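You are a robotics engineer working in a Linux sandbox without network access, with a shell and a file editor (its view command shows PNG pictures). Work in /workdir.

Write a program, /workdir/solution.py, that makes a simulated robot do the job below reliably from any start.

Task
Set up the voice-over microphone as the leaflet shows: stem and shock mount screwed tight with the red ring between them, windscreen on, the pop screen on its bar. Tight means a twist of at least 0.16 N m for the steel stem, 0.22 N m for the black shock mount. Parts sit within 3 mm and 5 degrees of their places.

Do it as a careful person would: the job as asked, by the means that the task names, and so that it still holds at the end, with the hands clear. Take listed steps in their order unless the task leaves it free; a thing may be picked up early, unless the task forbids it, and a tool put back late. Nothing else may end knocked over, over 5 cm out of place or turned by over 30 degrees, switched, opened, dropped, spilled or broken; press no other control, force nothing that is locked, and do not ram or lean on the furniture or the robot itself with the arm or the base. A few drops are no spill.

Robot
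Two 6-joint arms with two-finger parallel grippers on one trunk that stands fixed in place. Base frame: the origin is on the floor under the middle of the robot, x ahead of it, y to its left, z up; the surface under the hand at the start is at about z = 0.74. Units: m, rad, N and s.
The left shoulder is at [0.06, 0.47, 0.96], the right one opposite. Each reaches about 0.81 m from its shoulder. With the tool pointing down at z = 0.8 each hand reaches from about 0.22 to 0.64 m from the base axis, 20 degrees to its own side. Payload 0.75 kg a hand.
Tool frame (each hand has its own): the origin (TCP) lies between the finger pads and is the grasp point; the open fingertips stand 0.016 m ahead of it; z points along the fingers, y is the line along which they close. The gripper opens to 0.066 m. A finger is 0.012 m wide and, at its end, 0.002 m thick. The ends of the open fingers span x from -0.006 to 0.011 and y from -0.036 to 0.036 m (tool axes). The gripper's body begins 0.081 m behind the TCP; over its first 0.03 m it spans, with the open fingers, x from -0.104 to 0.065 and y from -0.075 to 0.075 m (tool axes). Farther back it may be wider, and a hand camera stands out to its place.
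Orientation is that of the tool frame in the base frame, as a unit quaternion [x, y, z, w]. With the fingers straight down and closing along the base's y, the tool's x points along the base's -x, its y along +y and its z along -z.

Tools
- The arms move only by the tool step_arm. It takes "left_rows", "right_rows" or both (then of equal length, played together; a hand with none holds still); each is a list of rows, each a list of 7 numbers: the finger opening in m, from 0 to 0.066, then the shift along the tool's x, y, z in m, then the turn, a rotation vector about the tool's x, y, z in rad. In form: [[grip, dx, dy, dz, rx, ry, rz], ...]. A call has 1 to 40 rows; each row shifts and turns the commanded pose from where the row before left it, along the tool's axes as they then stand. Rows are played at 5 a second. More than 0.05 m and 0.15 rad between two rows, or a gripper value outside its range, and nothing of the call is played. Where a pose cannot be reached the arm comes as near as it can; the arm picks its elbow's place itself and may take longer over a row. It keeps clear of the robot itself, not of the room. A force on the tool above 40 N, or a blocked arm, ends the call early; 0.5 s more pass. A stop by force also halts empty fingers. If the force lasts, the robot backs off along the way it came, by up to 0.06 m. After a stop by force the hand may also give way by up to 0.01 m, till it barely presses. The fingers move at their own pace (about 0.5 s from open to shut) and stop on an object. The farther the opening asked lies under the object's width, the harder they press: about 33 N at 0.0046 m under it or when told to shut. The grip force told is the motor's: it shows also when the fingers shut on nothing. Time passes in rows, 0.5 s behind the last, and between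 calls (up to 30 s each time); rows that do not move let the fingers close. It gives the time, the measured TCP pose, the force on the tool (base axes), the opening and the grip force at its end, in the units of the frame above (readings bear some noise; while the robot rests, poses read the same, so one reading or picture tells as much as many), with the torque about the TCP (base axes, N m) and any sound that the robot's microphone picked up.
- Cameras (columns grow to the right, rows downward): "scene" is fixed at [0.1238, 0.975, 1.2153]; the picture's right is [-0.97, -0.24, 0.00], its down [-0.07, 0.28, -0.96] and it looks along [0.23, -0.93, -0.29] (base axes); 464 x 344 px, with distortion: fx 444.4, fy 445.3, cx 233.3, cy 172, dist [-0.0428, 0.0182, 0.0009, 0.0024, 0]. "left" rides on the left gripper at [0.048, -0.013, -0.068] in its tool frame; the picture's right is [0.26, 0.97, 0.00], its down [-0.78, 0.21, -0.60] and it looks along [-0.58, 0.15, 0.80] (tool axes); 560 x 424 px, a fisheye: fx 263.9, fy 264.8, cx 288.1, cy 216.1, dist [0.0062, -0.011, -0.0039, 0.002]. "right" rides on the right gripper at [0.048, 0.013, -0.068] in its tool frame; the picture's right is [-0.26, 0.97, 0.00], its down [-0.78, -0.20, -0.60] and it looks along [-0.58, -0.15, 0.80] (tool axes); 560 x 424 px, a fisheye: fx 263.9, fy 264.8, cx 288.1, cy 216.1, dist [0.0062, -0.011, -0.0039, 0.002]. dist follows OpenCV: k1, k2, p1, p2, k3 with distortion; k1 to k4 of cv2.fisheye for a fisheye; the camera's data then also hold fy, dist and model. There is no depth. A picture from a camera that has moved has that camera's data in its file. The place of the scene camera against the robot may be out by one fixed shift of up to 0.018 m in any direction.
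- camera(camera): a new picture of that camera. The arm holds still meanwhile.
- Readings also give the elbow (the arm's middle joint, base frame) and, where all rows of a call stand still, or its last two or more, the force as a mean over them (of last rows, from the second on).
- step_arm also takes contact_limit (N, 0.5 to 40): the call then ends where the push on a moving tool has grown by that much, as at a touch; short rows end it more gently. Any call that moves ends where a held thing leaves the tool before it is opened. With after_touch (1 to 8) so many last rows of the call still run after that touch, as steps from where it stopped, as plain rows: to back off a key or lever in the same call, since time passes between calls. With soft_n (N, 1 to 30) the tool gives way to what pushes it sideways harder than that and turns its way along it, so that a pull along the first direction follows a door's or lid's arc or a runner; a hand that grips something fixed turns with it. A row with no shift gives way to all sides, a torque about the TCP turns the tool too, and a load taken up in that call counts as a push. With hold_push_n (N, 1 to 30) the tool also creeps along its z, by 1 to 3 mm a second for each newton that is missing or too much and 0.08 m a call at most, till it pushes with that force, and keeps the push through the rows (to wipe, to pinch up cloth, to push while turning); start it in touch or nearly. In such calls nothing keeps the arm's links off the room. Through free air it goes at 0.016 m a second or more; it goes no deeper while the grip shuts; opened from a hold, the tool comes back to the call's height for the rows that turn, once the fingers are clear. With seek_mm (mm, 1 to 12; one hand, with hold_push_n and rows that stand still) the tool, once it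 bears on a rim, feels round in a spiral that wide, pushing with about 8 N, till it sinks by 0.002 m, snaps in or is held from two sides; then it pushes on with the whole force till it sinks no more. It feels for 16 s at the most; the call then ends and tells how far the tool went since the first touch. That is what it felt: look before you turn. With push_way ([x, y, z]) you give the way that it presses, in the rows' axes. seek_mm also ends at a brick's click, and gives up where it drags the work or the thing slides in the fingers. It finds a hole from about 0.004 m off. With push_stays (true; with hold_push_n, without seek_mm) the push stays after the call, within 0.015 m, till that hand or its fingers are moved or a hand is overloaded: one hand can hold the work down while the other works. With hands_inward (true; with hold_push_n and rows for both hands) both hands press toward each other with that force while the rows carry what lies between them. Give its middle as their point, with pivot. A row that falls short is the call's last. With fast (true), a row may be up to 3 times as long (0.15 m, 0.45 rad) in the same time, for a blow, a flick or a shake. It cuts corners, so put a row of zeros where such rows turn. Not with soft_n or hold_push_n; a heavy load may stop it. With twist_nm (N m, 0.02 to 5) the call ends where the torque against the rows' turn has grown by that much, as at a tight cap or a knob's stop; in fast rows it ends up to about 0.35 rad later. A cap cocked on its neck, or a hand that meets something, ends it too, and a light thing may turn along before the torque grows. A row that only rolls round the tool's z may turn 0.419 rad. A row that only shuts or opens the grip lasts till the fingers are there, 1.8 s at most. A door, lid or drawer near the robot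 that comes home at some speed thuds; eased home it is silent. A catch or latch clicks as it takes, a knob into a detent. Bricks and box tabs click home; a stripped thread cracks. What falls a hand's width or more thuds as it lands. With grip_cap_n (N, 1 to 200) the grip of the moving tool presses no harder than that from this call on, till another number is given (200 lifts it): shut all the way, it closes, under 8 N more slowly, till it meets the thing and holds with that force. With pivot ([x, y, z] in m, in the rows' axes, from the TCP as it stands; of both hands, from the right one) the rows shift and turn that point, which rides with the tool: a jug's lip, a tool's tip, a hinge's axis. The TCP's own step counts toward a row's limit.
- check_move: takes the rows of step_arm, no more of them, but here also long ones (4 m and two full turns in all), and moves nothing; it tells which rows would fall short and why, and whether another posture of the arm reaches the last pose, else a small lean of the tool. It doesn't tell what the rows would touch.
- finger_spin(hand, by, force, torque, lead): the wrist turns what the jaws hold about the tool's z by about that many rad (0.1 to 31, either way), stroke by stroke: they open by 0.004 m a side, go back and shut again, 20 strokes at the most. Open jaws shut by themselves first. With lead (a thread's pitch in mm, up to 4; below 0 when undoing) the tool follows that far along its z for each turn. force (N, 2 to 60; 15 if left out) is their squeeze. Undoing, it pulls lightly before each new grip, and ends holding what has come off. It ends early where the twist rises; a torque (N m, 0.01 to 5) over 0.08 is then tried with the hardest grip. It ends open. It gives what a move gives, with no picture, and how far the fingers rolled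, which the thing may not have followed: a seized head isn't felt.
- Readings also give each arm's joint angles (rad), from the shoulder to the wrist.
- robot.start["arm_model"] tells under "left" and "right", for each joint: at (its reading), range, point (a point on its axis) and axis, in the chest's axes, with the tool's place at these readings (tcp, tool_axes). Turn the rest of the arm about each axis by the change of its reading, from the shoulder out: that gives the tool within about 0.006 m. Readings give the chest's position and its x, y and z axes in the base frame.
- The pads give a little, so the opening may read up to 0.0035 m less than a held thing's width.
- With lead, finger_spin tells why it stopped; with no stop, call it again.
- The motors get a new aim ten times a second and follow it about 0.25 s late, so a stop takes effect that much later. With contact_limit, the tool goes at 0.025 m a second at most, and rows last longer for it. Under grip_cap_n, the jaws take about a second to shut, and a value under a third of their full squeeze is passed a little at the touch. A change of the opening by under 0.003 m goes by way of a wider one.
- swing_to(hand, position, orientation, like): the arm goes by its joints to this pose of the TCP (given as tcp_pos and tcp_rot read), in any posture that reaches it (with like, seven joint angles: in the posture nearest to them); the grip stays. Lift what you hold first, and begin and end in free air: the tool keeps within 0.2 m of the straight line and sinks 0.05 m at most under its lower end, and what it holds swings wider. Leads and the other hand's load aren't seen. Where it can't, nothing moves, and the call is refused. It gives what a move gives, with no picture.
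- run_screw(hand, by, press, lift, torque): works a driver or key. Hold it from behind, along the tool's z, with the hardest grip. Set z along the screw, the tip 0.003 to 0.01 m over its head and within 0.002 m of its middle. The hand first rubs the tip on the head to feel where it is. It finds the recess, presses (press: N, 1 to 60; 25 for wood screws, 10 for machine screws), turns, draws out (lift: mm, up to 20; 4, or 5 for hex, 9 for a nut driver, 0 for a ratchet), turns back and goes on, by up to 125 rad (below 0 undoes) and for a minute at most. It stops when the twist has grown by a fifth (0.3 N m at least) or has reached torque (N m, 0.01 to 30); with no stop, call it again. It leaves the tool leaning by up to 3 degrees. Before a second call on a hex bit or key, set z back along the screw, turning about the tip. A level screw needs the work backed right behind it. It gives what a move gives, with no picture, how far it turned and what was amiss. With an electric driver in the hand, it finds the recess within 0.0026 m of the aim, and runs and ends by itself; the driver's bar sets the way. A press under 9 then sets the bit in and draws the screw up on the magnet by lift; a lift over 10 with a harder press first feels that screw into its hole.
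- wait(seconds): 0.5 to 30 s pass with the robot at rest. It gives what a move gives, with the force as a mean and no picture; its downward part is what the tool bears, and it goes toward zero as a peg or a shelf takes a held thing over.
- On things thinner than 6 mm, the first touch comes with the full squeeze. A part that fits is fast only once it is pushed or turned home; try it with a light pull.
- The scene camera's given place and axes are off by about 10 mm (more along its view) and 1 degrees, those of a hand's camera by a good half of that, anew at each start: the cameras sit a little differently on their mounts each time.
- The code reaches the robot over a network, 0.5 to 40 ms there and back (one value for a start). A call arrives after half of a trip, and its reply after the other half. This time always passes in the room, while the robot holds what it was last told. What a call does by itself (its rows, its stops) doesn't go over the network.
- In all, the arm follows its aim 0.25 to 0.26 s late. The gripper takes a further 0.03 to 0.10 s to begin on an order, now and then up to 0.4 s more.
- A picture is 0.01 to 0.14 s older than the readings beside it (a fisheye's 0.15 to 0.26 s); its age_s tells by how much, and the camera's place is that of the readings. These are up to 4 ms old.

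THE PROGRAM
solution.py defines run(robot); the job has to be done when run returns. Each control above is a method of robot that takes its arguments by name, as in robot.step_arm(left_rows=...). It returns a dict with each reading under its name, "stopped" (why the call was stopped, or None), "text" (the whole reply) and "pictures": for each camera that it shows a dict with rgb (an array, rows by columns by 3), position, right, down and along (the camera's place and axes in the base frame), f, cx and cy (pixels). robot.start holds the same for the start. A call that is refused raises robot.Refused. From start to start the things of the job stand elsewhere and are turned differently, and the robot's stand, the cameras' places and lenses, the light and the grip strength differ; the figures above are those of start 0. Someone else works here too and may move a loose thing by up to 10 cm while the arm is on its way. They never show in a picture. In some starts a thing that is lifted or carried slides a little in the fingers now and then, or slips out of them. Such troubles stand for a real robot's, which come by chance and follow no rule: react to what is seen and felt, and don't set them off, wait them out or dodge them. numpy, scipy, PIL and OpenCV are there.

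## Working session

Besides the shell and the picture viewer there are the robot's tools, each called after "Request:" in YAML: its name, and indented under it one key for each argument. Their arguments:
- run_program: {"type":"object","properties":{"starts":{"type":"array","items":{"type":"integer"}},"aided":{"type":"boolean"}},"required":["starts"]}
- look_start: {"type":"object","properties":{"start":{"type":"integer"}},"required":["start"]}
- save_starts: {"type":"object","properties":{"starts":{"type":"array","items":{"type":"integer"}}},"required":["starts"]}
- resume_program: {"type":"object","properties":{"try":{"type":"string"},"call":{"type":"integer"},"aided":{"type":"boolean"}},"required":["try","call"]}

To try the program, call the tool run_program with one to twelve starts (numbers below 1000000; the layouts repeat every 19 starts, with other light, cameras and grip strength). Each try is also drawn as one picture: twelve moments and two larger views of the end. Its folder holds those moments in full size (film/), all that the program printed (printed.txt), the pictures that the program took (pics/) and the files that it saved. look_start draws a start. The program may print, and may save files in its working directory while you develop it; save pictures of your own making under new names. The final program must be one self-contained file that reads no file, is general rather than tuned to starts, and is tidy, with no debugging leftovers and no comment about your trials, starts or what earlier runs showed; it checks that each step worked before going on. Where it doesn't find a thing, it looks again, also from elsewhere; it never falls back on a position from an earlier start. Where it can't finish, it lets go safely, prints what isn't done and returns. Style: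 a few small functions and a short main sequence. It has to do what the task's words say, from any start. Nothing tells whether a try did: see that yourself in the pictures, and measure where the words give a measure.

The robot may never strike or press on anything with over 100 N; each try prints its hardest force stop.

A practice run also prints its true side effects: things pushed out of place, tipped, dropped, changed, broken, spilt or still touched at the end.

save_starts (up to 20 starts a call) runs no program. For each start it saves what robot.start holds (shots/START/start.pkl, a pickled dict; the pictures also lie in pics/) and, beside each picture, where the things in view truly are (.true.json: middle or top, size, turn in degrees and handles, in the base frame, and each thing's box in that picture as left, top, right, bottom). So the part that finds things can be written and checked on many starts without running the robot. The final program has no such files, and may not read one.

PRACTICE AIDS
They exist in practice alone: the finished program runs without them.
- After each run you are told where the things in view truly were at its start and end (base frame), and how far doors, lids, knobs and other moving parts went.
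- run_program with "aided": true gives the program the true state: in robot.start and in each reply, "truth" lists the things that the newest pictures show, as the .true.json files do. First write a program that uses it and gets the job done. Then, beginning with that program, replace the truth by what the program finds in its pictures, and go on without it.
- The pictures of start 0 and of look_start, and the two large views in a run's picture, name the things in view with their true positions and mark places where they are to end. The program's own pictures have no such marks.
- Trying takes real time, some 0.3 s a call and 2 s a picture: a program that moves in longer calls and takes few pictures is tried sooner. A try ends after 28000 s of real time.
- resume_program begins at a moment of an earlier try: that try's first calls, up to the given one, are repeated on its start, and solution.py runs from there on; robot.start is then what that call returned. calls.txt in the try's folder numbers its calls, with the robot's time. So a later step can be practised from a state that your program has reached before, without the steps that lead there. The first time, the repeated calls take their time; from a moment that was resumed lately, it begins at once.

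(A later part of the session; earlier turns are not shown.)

```bash
cd /workdir; cat dev/common.py; sed -n 775,930p runs/024_start200/dbg.txt | grep -v "fit correct" | sed -E "s/  */ /g; s/ 0\. 0\. 0\. \]/]/; s/, /,/g; s/\[ /[/g" | cut -c1-250
```

```text
TRUE = {}
def truth(H, name):
    t = [t for n, t in TRUE.items() if n.endswith(name)]
    return [(np.round((np.array(t['centre']) - TRUE['microphone foot']['centre'])[:2] * 1e3).astype(int).tolist(), t['yaw'], t['tilt'], np.round((np.array(t['foot_top_z']) - .749) * 1e3).astype(int).tolist()) for t in t]
def st(H, tag, part):
    r = H.reply; P = H.tool @ H.hold if H.load is part else part.place
    dbg(part.name, tag, mm(P), 'F', r[H.side + '_force'], r[H.side + '_wrist_torque'], 'w', H.width, r[H.side + '_grasp_force'], truth(H, part.name), ('hold', mm(H.hold).round(1).tolist()) if H.load else '')
[678 p94 774s] plan bar 2.14 right [40,0,40]
[678 p94 774s] travel right 0.9 [16.94 -16.04 295.74] [-90.11 -110.21 295.74] [-90.11 -110.21 155.74]
[681 p95 780s] fit fit:bar share 0.97 n 77 |u| 0.9 d [-2.7 0.3 -0. 0. 0. -20.9]
[681 p95 780s] fit fit:bar share 0.96 n 77 |u| 1.4 d [-3.1 0.4 0.2 0.5 19.4 -58.2]
[684 p96 783s] fit fit:bar share 0.98 n 62 |u| 0.5 d [-0.1 0.2 -0.1 0. 0. -1.8]
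[684 p96 783s] fit fit:bar share 0.97 n 62 |u| 1.3 d [-0.7 0.3 -0.9 -1.1 -10.3 -55.4]
[685 p96 785s] home [-0.5 -0.1 -3.1] [0. -0.3 -0.2]
[687 p97 786s] fit fit:bar share 0.70 n 61 |u| 1.8 d [1.7 -0.1 -0.1 0. 0. -1.4]
[687 p97 786s] fit fit:bar share 1.00 n 61 |u| 1.6 d [3.8 -0.9 0.2 -0.8 3.1 70.9]
[688 p97 789s] home [-1.6 -0.9 2.1] [0.1 -0.3 -0.1]
[690 p98 790s] fit fit:bar share 0.92 n 61 |u| 0.4 d [0.1 -0.1 -0. 0. 0. 2.4]
[690 p98 790s] fit fit:bar share 0.95 n 61 |u| 0.7 d [-0.3 0. -0.2 1.5 -0.1 37.5]
[691 p98 793s] home [0.6 0.7 -0.2] [0.2 0.3 0.1]
[693 p99 794s] fit fit:bar share 0.87 n 61 |u| 0.4 d [-0.3 0.2 0. 0. 0. 0.4]
[693 p99 794s] fit fit:bar share 0.95 n 61 |u| 1.7 d [-2.9 0.8 -0.6 2.7 21.1 -82.2]
[693 p99 794s] bar at [-73.75 -109.7 -1.49 0.16 0.79 -3.68] F [-4.7,-3.2,3.2] [-0.12,0.0,-0.19] w 0.029 0.0 [([-71,-110],-90.0,0,[0,150])] 
[696 p100 796s] fit fit:bar share 0.92 n 24 |u| 0.4 d [-0. 0.1 0. -0.2 0.1 0.4]
[696 p100 796s] fit fit:bar share 0.92 n 24 |u| 0.2 d [-0. 0.1 0.2 0.9 -4.4 1. ]
[696 p100 796s] fit fit:bar share 0.92 n 24 |u| 0.3 d [0.3 0.1 0.4 6.8 -15.9 2.8]
[696 p100 796s] fit fit:bar share 0.88 n 24 |u| 0.2 d [-0.2 0.1 0.3 1. -8.8 0.5]
[696 p100 796s] fit fit:bar share 0.94 n 34 |u| 0.7 d [-1.3 0.1 -1.3 1.7 -18.2 -2.1]
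[696 p100 796s] fit fit:bar share 0.78 n 40 |u| 1.5 d [-2.5 0. -1.9 6.4 -50. -5.9]
[696 p100 796s] fit fit:bar share 0.50 n 40 |u| 0.6 d [0.8 0.1 1.2 1.6 -14.3 0.5]
[696 p100 796s] fit fit:bar share 0.92 n 24 |u| 0.2 d [-0.3 0. 0.3 1.5 -5. 0.7]
[696 p100 796s] bar shut [-73.64 -109.42 -1.42 0.19 0.78 -3.69] F [-3.1,-3.5,1.9] [-0.01,0.04,-0.1] w 0.011 33.3 [([-70,-110],-90.0,0,[0,150])] ('hold',[60.1,0.7,69.4,5.9,-138.8,-2.0])
[699 p101 800s] fit fit:bar share 0.84 n 49 |u| 0.4 d [0.1 0.1 0. -0.6 0.8 0.7]
[699 p101 800s] fit fit:bar share 0.86 n 49 |u| 0.3 d [0.4 0.1 0.1 0.6 -4. 0.7]
[699 p101 800s] fit fit:bar share 0.86 n 49 |u| 0.3 d [1.1 0.2 0.2 2.6 -15.3 -1.3]
[699 p101 800s] fit fit:bar share 0.80 n 51 |u| 1.1 d [-1.6 0. -1.8 4. -36. -4.5]
[699 p101 800s] fit fit:bar share 0.79 n 38 |u| 0.4 d [0.1 0. -0.6 2.3 -14.7 -0. ]
[699 p101 800s] fit fit:bar share 0.79 n 38 |u| 0.4 d [-0.2 0. -1. 1.6 -13.2 0.2]
[699 p101 800s] fit fit:bar share 0.77 n 35 |u| 0.4 d [-0.3 -0. -1. 1.9 -10.2 0.7]
[699 p101 800s] fit fit:bar share 0.98 n 45 |u| 0.4 d [0.6 0. 0.8 2. -9. 0.6]
[699 p101 800s] bar lifted [-72.76 -110.63 41.97 -0.19 0.58 -4.06] F [0.8,0.1,-7.2] [0.12,-0.04,0.2] w 0.011 33.1 [([-69,-111],-90.0,0,[38,188])] ('hold',[55.8,0.6,65.3,6.0,-139.4,-2.1])
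[699 p101 800s] travel right 0.46 [-71.94 -110.91 147.84] [-42.02 -0.53 147.84] [-42.02 -0.53 138.87]
[702 p102 803s] fit fit:bar share 0.89 n 45 |u| 1.2 d [0.2 0.1 -0. -0.9 5.3 1. ]
[702 p102 803s] fit fit:bar share 0.93 n 45 |u| 0.4 d [0.7 0.1 0.3 1.2 -2.2 1.5]
[702 p102 803s] fit fit:bar share 0.94 n 47 |u| 0.5 d [1.8 0.2 0.5 9. -21.5 3.8]
[702 p102 803s] bar over [-49.04 -2.41 47.38 -0.49 0.26 0.31] F [-3.8,-6.3,1.4] [-0.2,0.05,-0.1] w 0.011 33.0 [([-45,-2],-86.0,1,[43,194])] ('hold',[56.4,0.7,65.8,6.2,-139.5,-2.2])
[703 p102 804s] home [3. 1. 1.8] [0.2 -0.1 -0.3]
[704 p102 806s] home [2.1 2.3 3.4] [0.4 -0.1 -0.1]
[705 p102 808s] home [-0.1 0.7 0.3] [-0.1 0. 0. ]
[706 p102 809s] slide [0.69 -1.64 3.69] [1.3,2.8,8.5]
[707 p102 810s] slide [0.75 -1.56 3.83] [-6.3,-7.6,3.9]
[708 p102 811s] slide [1.04 -0.89 3.48] [-8.3,-9.3,5.6]
[709 p102 812s] slide [1.54 1.72 2.53] [-4.6,-6.0,5.4]
[710 p102 814s] slide [1.64 1.73 2.44] [-4.4,-2.9,5.1]
[711 p102 815s] slide [2.54 1.69 1.91] [-7.0,-9.3,3.9]
[712 p102 816s] slide [4.41 2.12 1.97] [-3.1,-3.3,5.2]
[713 p102 817s] slide [6.24 2.62 1.52] [-8.9,-11.6,3.6]
[714 p102 818s] slide [6.37 2.85 1.3 ] [0.6,-0.8,6.5]
[715 p102 819s] slide [4.87 1.08 1.61] [10.4,11.8,-2.7]
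[718 p103 822s] fit fit:bar share 0.56 n 45 |u| 0.3 d [-0. 0. 0. 1.1 0.7 -0.6]
[718 p103 822s] fit fit:bar share 0.92 n 48 |u| 1.6 d [2.2 0.2 0.7 -1.3 81.6 5.5]
[718 p103 822s] fit fit:bar share 0.90 n 50 |u| 1.3 d [7.1 0.2 5.2 18.4 1.9 -4.2]
[718 p103 822s] fit fit:bar share 0.88 n 48 |u| 1.2 d [2. -0. -0.9 -0.6 68. 2.5]
[718 p103 822s] fit fit:bar share 0.92 n 51 |u| 1.5 d [2.6 -0.3 -1.1 -0.8 61.9 0.3]
[718 p103 822s] fit fit:bar share 0.82 n 51 |u| 1.9 d [3. -0.5 -2.3 1.5 42. -3.2]
[718 p103 822s] fit fit:bar share 0.82 n 40 |u| 2.5 d [3.6 -0.7 -3.6 3.4 30.7 -7. ]
[718 p103 822s] fit fit:bar share 0.96 n 46 |u| 2.6 d [3.6 0.5 2.9 -3.7 105. 8.7]
[718 p103 822s] bar over [-44.64 1.55 51.19 -3.57 7.96 -0.77] F [0.9,1.9,-7.0] [0.13,-0.06,0.14] w 0.011 33.3 [([-30,5],-86.0,9,[48,198])] ('hold',[62.6,1.3,62.1,6.3,-134.8,-2.1])
[719 p103 823s] home [0.3 -1.3 -0.1] [0.3 -0.1 -0.4]
[720 p103 824s] slide [0.59 -2.86 2.41] [-5.9,-8.1,4.5]
[721 p103 826s] slide [1.23 -1.56 2.17] [0.7,0.7,6.1]
[722 p103 826s] slide [0.7 -1.4 2.31] [-7.5,-9.8,3.3]
[723 p103 828s] slide [0.62 -1.1 2.35] [-6.2,-9.2,3.6]
[724 p103 828s] slide [3.16 0.84 2.32] [-7.1,-9.1,5.3]
[725 p103 829s] slide [4.32 1.89 2.7 ] [-7.5,-9.1,4.9]
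[726 p103 830s] slide [3.92 2.24 2.46] [-7.7,-9.9,4.4]
[727 p103 832s] slide [5.11 2.98 2.2 ] [-0.7,-0.9,8.1]
[728 p103 833s] slide [5.88 3.61 2.35] [-6.7,-8.2,3.3]
[729 p103 834s] slide [3.52 2.37 2.47] [8.8,10.8,-3.3]
[732 p104 837s] fit fit:bar share 0.68 n 47 |u| 0.8 d [0. -0.1 -0. 1.8 1.4 -1.8]
[732 p104 837s] fit fit:bar share 0.93 n 46 |u| 0.8 d [-0.9 -0.1 -0.4 4.8 -14.7 -5.4]
[732 p104 837s] fit fit:bar share 0.89 n 46 |u| 0.3 d [-0.6 -0. -0.7 6.3 -21.2 -5.9]
[732 p104 837s] bar over [-36.59 1.45 53.17 -4.33 2.48 -0.29] F [1.6,1.0,-7.0] [0.13,-0.09,0.17] w 0.011 32.8 [([-29,6],-86.0,6,[50,200])] ('hold',[61.0,0.7,62.6,6.1,-135.7,-2.6])
[733 p104 838s] home [-0.1 -0.9 -0.9] [-0.1 -0.3 -0. ]
[734 p104 839s] slide [-2.27 -1.46 2.62] [-7.1,-7.1,5.3]
[735 p104 841s] slide [-1.98 -1.31 2.62] [-1.1,-1.4,4.6]
[736 p104 842s] slide [-1.68 -0.11 2.07] [-6.1,-9.7,2.7]
[737 p104 843s] slide [-1.32 0.12 1.69] [-0.8,-1.1,6.2]
[738 p104 844s] slide [-0.94 0.39 1.59] [-7.5,-8.7,5.8]
[739 p104 844s] slide [0.98 1.34 1.46] [-8.1,-9.9,4.6]
[740 p104 846s] slide [0.77 1.45 1.37] [-5.6,-8.7,2.7]
[741 p104 846s] slide [1.57 1.56 1.01] [-7.8,-11.8,3.7]
[742 p104 847s] slide [3.16 2.61 0.64] [-8.1,-12.5,3.7]
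[743 p104 848s] slide [1.29 0.73 1.24] [10.2,12.0,-4.8]
[746 p105 851s] fit fit:bar share 0.77 n 48 |u| 0.9 d [0.1 -0. -0. 1.7 4.2 -1.5]
[746 p105 851s] fit fit:bar share 0.98 n 46 |u| 0.4 d [0.3 0.1 -0.5 1. 20.7 -0.1]
[746 p105 851s] fit fit:bar share 0.88 n 48 |u| 0.7 d [3.9 -0.1 3.3 4.3 36.1 8.8]
[746 p105 851s] bar over [-42.62 2.45 53.7 -3.82 5.02 -0.25] F [1.5,1.3,-6.6] [0.11,-0.08,0.19] w 0.011 33.0 [([-32,7],-86.0,8,[50,200])] ('hold',[62.2,0.7,60.9,6.1,-134.5,-2.7])
[747 p105 853s] home [-0.1 0.1 1. ] [0.2 -0.1 0.2]
[748 p105 854s] slide [1.24 -2.58 3.17] [-6.2,-7.1,5.2]
[749 p105 855s] slide [2.2 -1.54 3.14] [-3.2,-5.3,5.7]
[750 p105 856s] slide [2.25 -1.32 3.25] [-3.9,-5.2,5.2]
[751 p105 857s] slide [2.3 -1.18 3.15] [-5.7,-7.4,3.1]
[752 p105 858s] slide [4.11 0.85 3.16] [-6.1,-8.8,5.1]
[753 p105 860s] slide [5.53 3.49 3.11] [-2.1,-4.0,4.2]
[754 p105 861s] slide [5.81 3.68 3.24] [-4.9,-6.8,5.0]
[755 p105 862s] slide [6.55 4.26 3.05] [-4.6,-6.4,5.6]
[756 p105 863s] slide [7.02 5.07 2.93] [-4.5,-5.7,4.6]
[757 p105 864s] slide [4.07 2.19 3.09] [8.7,11.3,-2.4]
[760 p106 867s] fit fit:bar share 0.96 n 47 |u| 0.6 d [0. -0. -0. 1.3 2.2 -1.4]
[760 p106 867s] fit fit:bar share 0.96 n 45 |u| 0.3 d [-0.4 -0. -0.4 1.7 11.4 -1.5]
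[760 p106 867s] fit fit:bar share 0.83 n 48 |u| 1.0 d [5.5 -0.1 4.8 3.7 43.5 8.9]
[760 p106 867s] bar over [-38.66 2.05 52.72 -3.5 3.62 0.12] F [1.2,1.7,-8.3] [0.13,-0.08,0.12] w 0.011 32.5 [([-29,6],-86.0,6,[49,199])] ('hold',[62.4,0.5,60.7,6.0,-134.4,-2.8])
[761 p106 869s] home [0.3 -0.9 1. ] [-0. -0. -0.2]
[762 p106 870s] slide [-0.71 -5.14 2.89] [-1.6,-2.1,8.6]
[763 p106 871s] slide [0.95 -2.79 3.34] [-5.6,-6.8,5.6]
[764 p106 872s] slide [1.71 -1.83 3.31] [-6.3,-8.8,4.5]
[765 p106 873s] slide [2.19 -1.23 3.22] [-6.7,-9.1,5.3]
[766 p106 875s] slide [2.41 -0.41 3.36] [-4.3,-5.8,4.9]
[767 p106 876s] slide [3.05 1.7 3.51] [-2.7,-4.8,4.1]
[768 p106 877s] slide [3.17 1.78 3.52] [-6.7,-10.1,5.3]
[769 p106 878s] slide [3.38 2.47 3.33] [-7.4,-9.9,5.3]
[770 p106 879s] slide [4.7 3.44 3.25] [-6.9,-8.1,6.0]
[771 p106 880s] slide [1.91 1.21 3.1 ] [4.6,4.4,-3.0]
[774 p107 883s] fit fit:bar share 0.96 n 47 |u| 1.9 d [0.2 -0.1 -0. 3.8 7.9 -3.9]
[774 p107 883s] fit fit:bar share 0.96 n 45 |u| 0.7 d [-0.6 0. -0.7 4.7 24.3 -4.5]
[774 p107 883s] fit fit:bar share 0.85 n 47 |u| 0.7 d [3. -0.2 3. 8.6 37.9 3.4]
[774 p107 883s] bar over [-43.4 0.5 53.6 -3.9 4.8 0.52] F [1.3,1.7,-7.2] [0.13,-0.09,0.15] w 0.011 32.3 [([-33,5],-85.0,7,[49,199])] ('hold',[62.9,0.0,58.7,5.8,-133.0,-3.3])
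[775 p107 884s] home [-0.2 0.1 0.7] [0.3 -0.1 0.2]
[776 p107 886s] slide [-1.4 1.19 2.94] [-6.9,-8.4,6.3]
[777 p107 887s] slide [-0.34 1.57 2.89] [-5.6,-7.6,3.8]
[778 p107 888s] slide [-0.14 1.47 2.79] [-1.6,0.3,7.3]
[779 p107 889s] slide [0.66 1.55 2.68] [-1.6,-0.8,7.3]
[780 p107 890s] slide [3.76 2.22 2.28] [-8.2,-10.9,4.7]
[781 p107 891s] slide [3.96 2.12 2.18] [-0.4,-2.7,6.8]
[782 p107 892s] slide [4.8 2.23 1.8 ] [-6.5,-7.5,4.3]
[783 p107 894s] slide [7.2 2.58 1.35] [-7.7,-9.3,5.1]
```

```bash
cd /workdir/dev; cat ov.py; cat lib.py; cat replay.py; cat hold3.py; ls cases_*
```

```text
from lib import *
# ov.py RUN idxlist ncols scale [crop x0,y0,x1,y1 in flipped picture]
run=sys.argv[1]; P=pics(run); L=pickle.load(open(rundir(run)+'/log.pkl','rb')); sc=float(sys.argv[4]); ims=[]
for i in eval(sys.argv[2]):
    if P[i][1]=='scene': ims.append(cv2.resize(gam(P[i][2]['rgb'][:,:,::-1]),None,fx=sc*1.2,fy=sc*1.2,interpolation=cv2.INTER_CUBIC)); continue
    v=View(P[i][2]); F=[f for f in L['fits'] if f['pic']==i%len(P)]
    if F: v.free=np.unpackbits(F[-1]['free']).reshape(v.free.shape)
    im=overlay(v,[(f['T'],f['E']) for f in F],sc,False)
    if len(sys.argv)>5: x0,y0,x1,y1=[int(c*sc) for c in eval(sys.argv[5])]; im=im[y0:y1,x0:x1].copy()
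    cv2.putText(im,f'{i} '+' '.join(f"{f['tag']} {f['share']:.2f}" for f in F),(5,14),0,0.45,(0,255,255),1); ims.append(im)
cv2.imwrite('/workdir/pics/v.png',mosaic(ims,int(sys.argv[3])))
import glob,pickle,json,sys,time
for _f in sorted(glob.glob('/workdir/src/[a-y]_*.py')): exec(compile(open(_f).read(),_f,'exec'))
from show import *
np.set_printoptions(linewidth=200,suppress=True)
def overlay(view,TE,sc=1.5,mask=True):
    im=gam(np.clip(view.rgb[:,:,::-1],0,255))
    if mask: im[cv2.morphologyEx(view.free,cv2.MORPH_GRADIENT,np.ones((2,2)))>0]=(255,0,255)
    im=cv2.resize(im,None,fx=sc,fy=sc,interpolation=cv2.INTER_CUBIC)
    for (T,E),col in zip(TE,[(0,255,0),(0,255,255),(255,255,0),(0,0,255),(255,0,0)]*3):
        for p in view.project(at(T,E[:,:3])): cv2.circle(im,tuple((((p+.5)*sc-.5)*16).astype(int).tolist()),12,col,-1,cv2.LINE_AA,4)
    return im[::-1,::-1].copy()
def toolpose(d,side): return pose(Rotation.from_quat(d[side+'_tcp_rot']).as_matrix(),d[side+'_tcp_pos'])
# replays a logged run with its own solution.py and dumps the in-hand cases
import sys,os,pickle,tempfile,numpy as np
from show import rundir,pics
def replay(run):
    d=rundir(run); L=pickle.load(open(d+'/log.pkl','rb')); P=pics(run); n=run.split('_')[1]
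    os.chdir(tempfile.mkdtemp()); G={'__name__':'sol'}; import types; m=types.ModuleType('sol'); sys.modules['sol']=m; G=m.__dict__
    exec(compile(open(d+'/solution.py').read(),'sol','exec'),G)
    class R:
        Refused=type('Refused',(Exception,),{}); start=pickle.load(open(f'/workdir/shots/{n}/start.pkl','rb')); i=0; k=0
        def __getattr__(s,name):
            def f(**kw):
                nm,_,r=L['calls'][R.i]; assert nm==name,(R.i,nm,name); R.i+=1; r=dict(r)
                if name=='camera': r['pictures']={P[R.k][1]:P[R.k][2]}; R.k+=1
                return r
            return f
    cases=[]; f0=G['Bench'].find_hold
    def fh(self,view,hand):
        new=f0(self,view,hand)
        cases.append(dict(run=run,pic=R.k-1,mount=hand.mount,width=hand.width,tool=hand.tool,hold=hand.hold,new=new,name=hand.load.name,places=[p.place for p in self.parts],truth=G['truth'](None,hand.load.name)))
        return new
    G['Bench'].find_hold=fh; G['print']=lambda *a,**k: None
    try: G['run'](R())
    except Exception as e: print(run,'diverged',repr(e)[:80])
    pickle.dump(cases,open(f'/workdir/dev/cases_{run}.pkl','wb')); print(run,len(cases))
if __name__=='__main__':
    from multiprocessing import Pool
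    with Pool(2,maxtasksperchild=1) as p: p.map(replay,sys.argv[1:],1)
import pickle,numpy as np
R=pickle.load(open('hold2.pkl','rb'))
def pick(F,better,stop):
    b=F[0]
    for i,f in enumerate(F[1:]):
        if i>=2 and b[0]>stop: break
        if f[0]>.6 and better(f,b): b=f
    return b
for tag,better in (('score+5',lambda f,b:f[1]>b[1]+5),('m.3',lambda f,b:f[1]-.3*f[2]>b[1]-.3*b[2]+4),('m.4',lambda f,b:f[1]-.4*f[2]>b[1]-.4*b[2]+4),('mean',lambda f,b:f[1]/(f[2]+10)>b[1]/(b[2]+10)+.04),('share',lambda f,b:f[0]>b[0]+.06),('both',lambda f,b:f[0]+f[1]/(f[2]+10)>b[0]+b[1]/(b[2]+10)+.07)):
  for stop in (.9,2):
    print(tag,stop,end=' ')
    for fake in (0,.011,.02):
        E=[(r[0][3:],r[1],r[2][:3],pick(r[4],better,stop)) for r in R if r[3]==fake]
        bad=[f"{a}p{b}{c}{d[3]:.0f}/{d[4]:.0f}" for a,b,c,d in E if abs(d[3])>3 or d[4]>4]
        print('|',len(bad),' '.join(bad[:4]),end=' ')
    print()
print('#')
for fake in (.011,.02):
    print(' '.join(f"{r[0][3:]}p{r[1]}{r[2][:3]}{d[3]:.0f}/{d[4]:.0f}({d[0]:.2f}|{max([f[0] for f in r[4] if abs(f[3])<3],default=0):.2f})" for r in R if r[3]==fake for d in [pick(r[4],better,.93)] if abs(d[3])>3 or d[4]>4))
cases_22_206.pkl
cases_22_208.pkl
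cases_22_214.pkl
cases_22_224.pkl
cases_22_233.pkl
cases_22_236.pkl
```

```bash
cd /workdir/dev; python3 show.py 24_200 "[99,100,101,102]" 2 1.6; echo ok
```

```text
ok
```

View /workdir/pics/v.png

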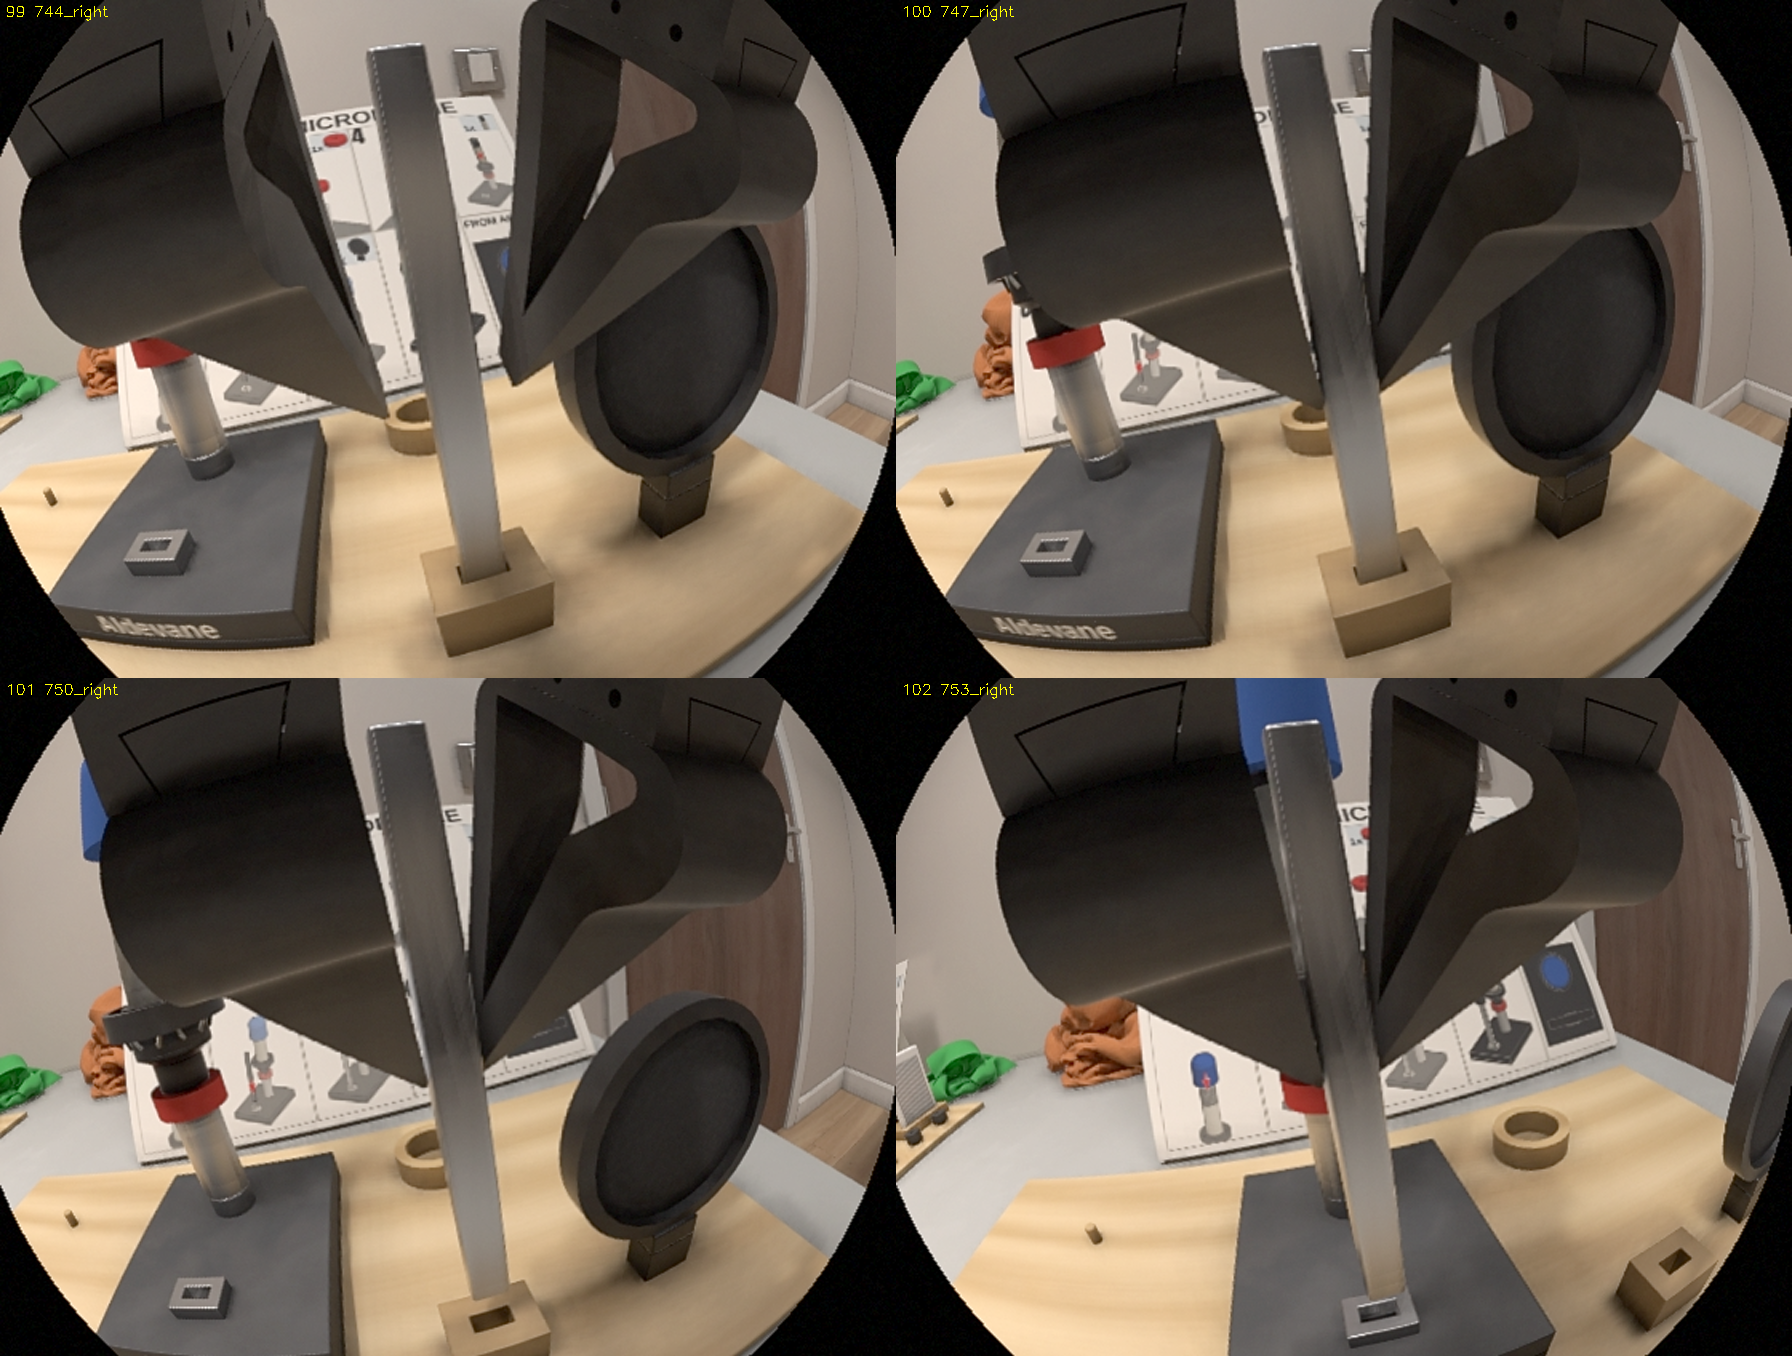

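```bash
cd /workdir; nproc; for s in 237 214; do echo == $s; n=$(grep -n -m1 "plan bar" runs/024_start$s/dbg.txt | cut -d: -f1); tail -n +$n runs/024_start$s/dbg.txt | grep -E "\] (bar |plan|FAILED|found bar|  <<)" | head -34 | sed -E "s/  */ /g; s/ 0\. 0\. 0\. \]/]/; s/, /,/g; s/\[ /[/g; s/ F \[[^]]*\] \[[^]]*\]//; s/\('hold.*//" | cut -c1-200; done
```

```text
2
== 237
[676 p89 794s] plan bar 2.13 right [40,0,40]
[685 p92 807s] bar at [-74.22 -110.31 -0.44 0.17 0.85 -1.86] w 0.0287 0.0 [([-71,-111],-90.0,0,[0,150])] 
[688 p93 809s] bar shut [-71.99 -110.06 1.46 0.04 1.28 -1.88] w 0.0111 32.6 [([-71,-110],-90.0,0,[0,150])] 
[691 p94 812s] bar lifted [-71.82 -110.66 41.27 0.17 1.27 -2.27] w 0.0111 33.0 [([-70,-111],-91.0,0,[40,190])] 
[694 p95 815s] bar over [-47.32 -2.01 46.69 -0.67 0.51 0.24] w 0.0111 32.9 [([-47,-1],-88.0,1,[45,195])] 
[716 p96 839s] bar fed [-44.47 1.23 7.51 0.72 3.48 0.32] w 0.0111 32.9 [([-40,0],-90.0,1,[6,156])] 
[725 p97 848s] bar gap [-43.43 0.56 5.2 0.08 -1.35 0.36] w 0.0291 0.1 [([-44,0],-90.0,2,[6,156])] 
[725 p97 848s] FAILED the bar is not seen on its seat
[749 p103 890s] found bar [-41.59 0.39 6.03 0.01 -2.17 -0.65] [([-44,0],-90.0,2,[6,156])]
[749 p103 890s] plan bar 2.12 right [40,0,42]
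[761 p107 908s] bar at [-46.06 1.97 4.24 0.4 -1.5 -13.54] w 0.029 0.1 [([-44,0],-90.0,2,[6,156])] 
[764 p108 910s] bar shut [-47.27 2.07 3.71 0.36 0.96 -13.5 ] w 0.0111 33.3 [([-42,0],-94.0,0,[6,156])] 
[767 p109 913s] bar lifted [-43.87 0.34 14.42 -0.32 -3.27 -13.71] w 0.0117 32.6 [([-44,-1],-93.0,2,[18,168])] 
[768 p109 914s] << step_arm stopped in row 3 (right hand): the force on the tool passed its limit at 40 N (the readings are from after the stop); the commanded pose is now the measured one
[768 p109 914s] FAILED the right arm has stopped: stopped in row 3 (right hand): the force on the tool passed its limit at 40 N (the readings are from after the stop); the commanded pose is now the me
[806 p115 972s] found bar [-32.58 21.15 22.3 27.08 87.01 -27.08] [([29,-21],-124.0,90,[20,26])]
[806 p115 972s] FAILED no hand can get at the bar
[830 p121 1044s] found bar [-32.56 21.13 22.3 26.99 87.03 -26.99] [([29,-21],-124.0,90,[20,26])]
[830 p121 1044s] FAILED no hand can get at the bar
[854 p127 1083s] found bar [-32.61 21.03 22.3 27. 87.03 -27. ] [([29,-21],-124.0,90,[20,26])]
[854 p127 1083s] FAILED no hand can get at the bar
[878 p133 1126s] found bar [-32.76 20.91 22.3 26.87 87.06 -26.87] [([29,-21],-124.0,90,[20,26])]
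[878 p133 1126s] FAILED no hand can get at the bar
== 214
[666 p92 804s] plan bar 2.13 right [40,0,40]
[675 p95 819s] bar at [-74.18 -109.74 -1.62 0.14 0.24 -10.52] w 0.0289 0.1 [([-71,-111],-90.0,0,[0,150])] 
[678 p96 821s] bar shut [-73.4 -109.58 -0.54 0.05 2. -10.65] w 0.0115 33.3 [([-70,-110],-96.0,1,[0,150])] 
[681 p97 824s] bar lifted [-74.89 -110.52 38.04 0.34 1.52 -10.51] w 0.0114 32.9 [([-71,-111],-96.0,1,[39,189])] 
[684 p98 828s] bar over [-46.36 -2.11 49.72 -0.37 0.98 -0.03] w 0.0114 32.4 [([-42,-2],-85.0,1,[51,201])] 
[699 p99 844s] bar over [-29.57 1.13 50.81 -3.05 -1.04 -0.26] w 0.0114 32.7 [([-30,5],-86.0,3,[53,203])] 
[711 p100 856s] bar fed [-43.45 0.61 17.47 0.03 0.94 -0.04] w 0.0114 32.9 [([-40,0],-86.0,2,[20,170])] 
[714 p101 860s] bar over [-47.06 2.19 53.96 0.5 2.23 -0.32] w 0.0114 32.9 [([-40,1],-87.0,2,[56,206])] 
[732 p102 880s] bar fed [-44.32 0.44 16.6 0. 2.29 -0.41] w 0.0114 32.6 [([-38,-1],-87.0,4,[19,169])] 
[735 p103 883s] bar over [-47.92 -0.89 54.3 0.5 3.2 -0.84] w 0.0114 33.1 [([-39,-3],-88.0,3,[57,207])] 
[750 p104 899s] bar fed [-33.28 -1.95 17.64 0.31 -0.83 -0.51] w 0.0114 32.9 [([-31,-3],-87.0,1,[20,170])] 
[753 p105 902s] bar over [-26.49 -1.08 52.96 0.27 -3.73 -0.64] w 0.0114 32.7 [([-30,-2],-87.0,1,[55,205])] 
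[768 p106 918s] bar fed [-42.57 0.55 16.19 0.23 0.88 -0.03] w 0.0114 33.0 [([-39,-1],-87.0,3,[19,169])] 
[771 p107 921s] bar over [-47.76 1.37 53.53 0.59 2.82 -0.28] w 0.0114 32.8 [([-39,-1],-87.0,2,[55,206])] 
[786 p108 937s] bar over [-47.37 2.04 55.71 -3.95 7.32 -0.61] w 0.0114 33.2 [([-31,6],-87.0,5,[56,206])] 
[794 p109 946s] bar fed [-32.2 2.89 18.62 -0.26 -4.4 0.86] w 0.0114 33.5 [([-34,2],-86.0,5,[20,170])] 
[795 p109 948s] FAILED the bar does not go into its seat
[835 p115 1010s] found bar [-71.43 -110.03 -1.62 0.12 0.24 -4.39] [([-71,-111],-95.0,0,[0,150])]
[835 p115 1010s] plan bar 2.14 right [40,0,40]
[844 p118 1024s] bar at [-74.69 -109.5 -1.87 0.17 0.71 -12.53] w 0.029 0.0 [([-71,-111],-95.0,0,[0,150])] 
[847 p119 1026s] bar shut [-74.53 -109.32 -1.17 0.08 1.62 -12.62] w 0.011 33.2 [([-70,-111],-97.0,0,[0,150])] 
[850 p120 1030s] bar lifted [-68.25 -110.02 35.8 -0.14 -2.68 -12.48] w 0.0109 33.2 [([-70,-110],-98.0,1,[38,189])] 
[853 p121 1033s] bar over [-42.87 -3.06 48.67 -0.59 0.05 0.13] w 0.0109 32.1 [([-41,-3],-86.0,3,[51,201])] 
[869 p122 1050s] bar over [-41.4 4.74 57.35 -3.17 3.61 0.12] w 0.0109 33.3 [([-35,8],-86.0,7,[60,210])] 
[885 p123 1067s] bar fed [-42.21 0.43 16.86 0.28 1.09 -0.19] w 0.0109 32.6 [([-38,-1],-87.0,3,[19,170])] 
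[888 p124 1070s] bar over [-40.78 1.89 52.91 0.75 -0.83 -0.22] w 0.0109 33.4 [([-40,0],-87.0,3,[56,206])] 
[904 p125 1088s] bar over [-47.89 3.17 53.43 -3.67 7.7 0.21] w 0.0109 33.4 [([-34,7],-86.0,9,[55,204])] 
[919 p126 1104s] bar over [-45.52 3.12 55.31 -3.65 8.21 -0.67] w 0.0109 32.9 [([-29,7],-86.0,6,[55,206])] 
[935 p127 1121s] bar fed [-31.96 0.56 16.86 0.08 -4.73 -0.07] w 0.0109 33.0 [([-34,0],-86.0,4,[20,170])] 
[938 p128 1124s] bar over [-27.7 0.85 54.41 0.15 -6.84 -0.12] w 0.0109 33.5 [([-34,0],-86.0,4,[56,207])] 
[953 p129 1141s] bar fed [-42.32 0.21 18.82 -0.06 1.8 -0.09] w 0.0109 33.1 [([-37,0],-87.0,4,[22,172])] 
[956 p130 1144s] bar over [-39.18 0.33 51.67 0.06 -0.84 -0.11] w 0.0109 32.9 [([-37,0],-87.0,4,[55,206])] 
[970 p131 1160s] bar fed [-40.36 0.68 14.21 -0.05 -0.07 0.23] w 0.0109 33.5 [([-36,0],-88.0,5,[19,169])] 
[971 p131 1162s] FAILED the bar does not go into its seat
```

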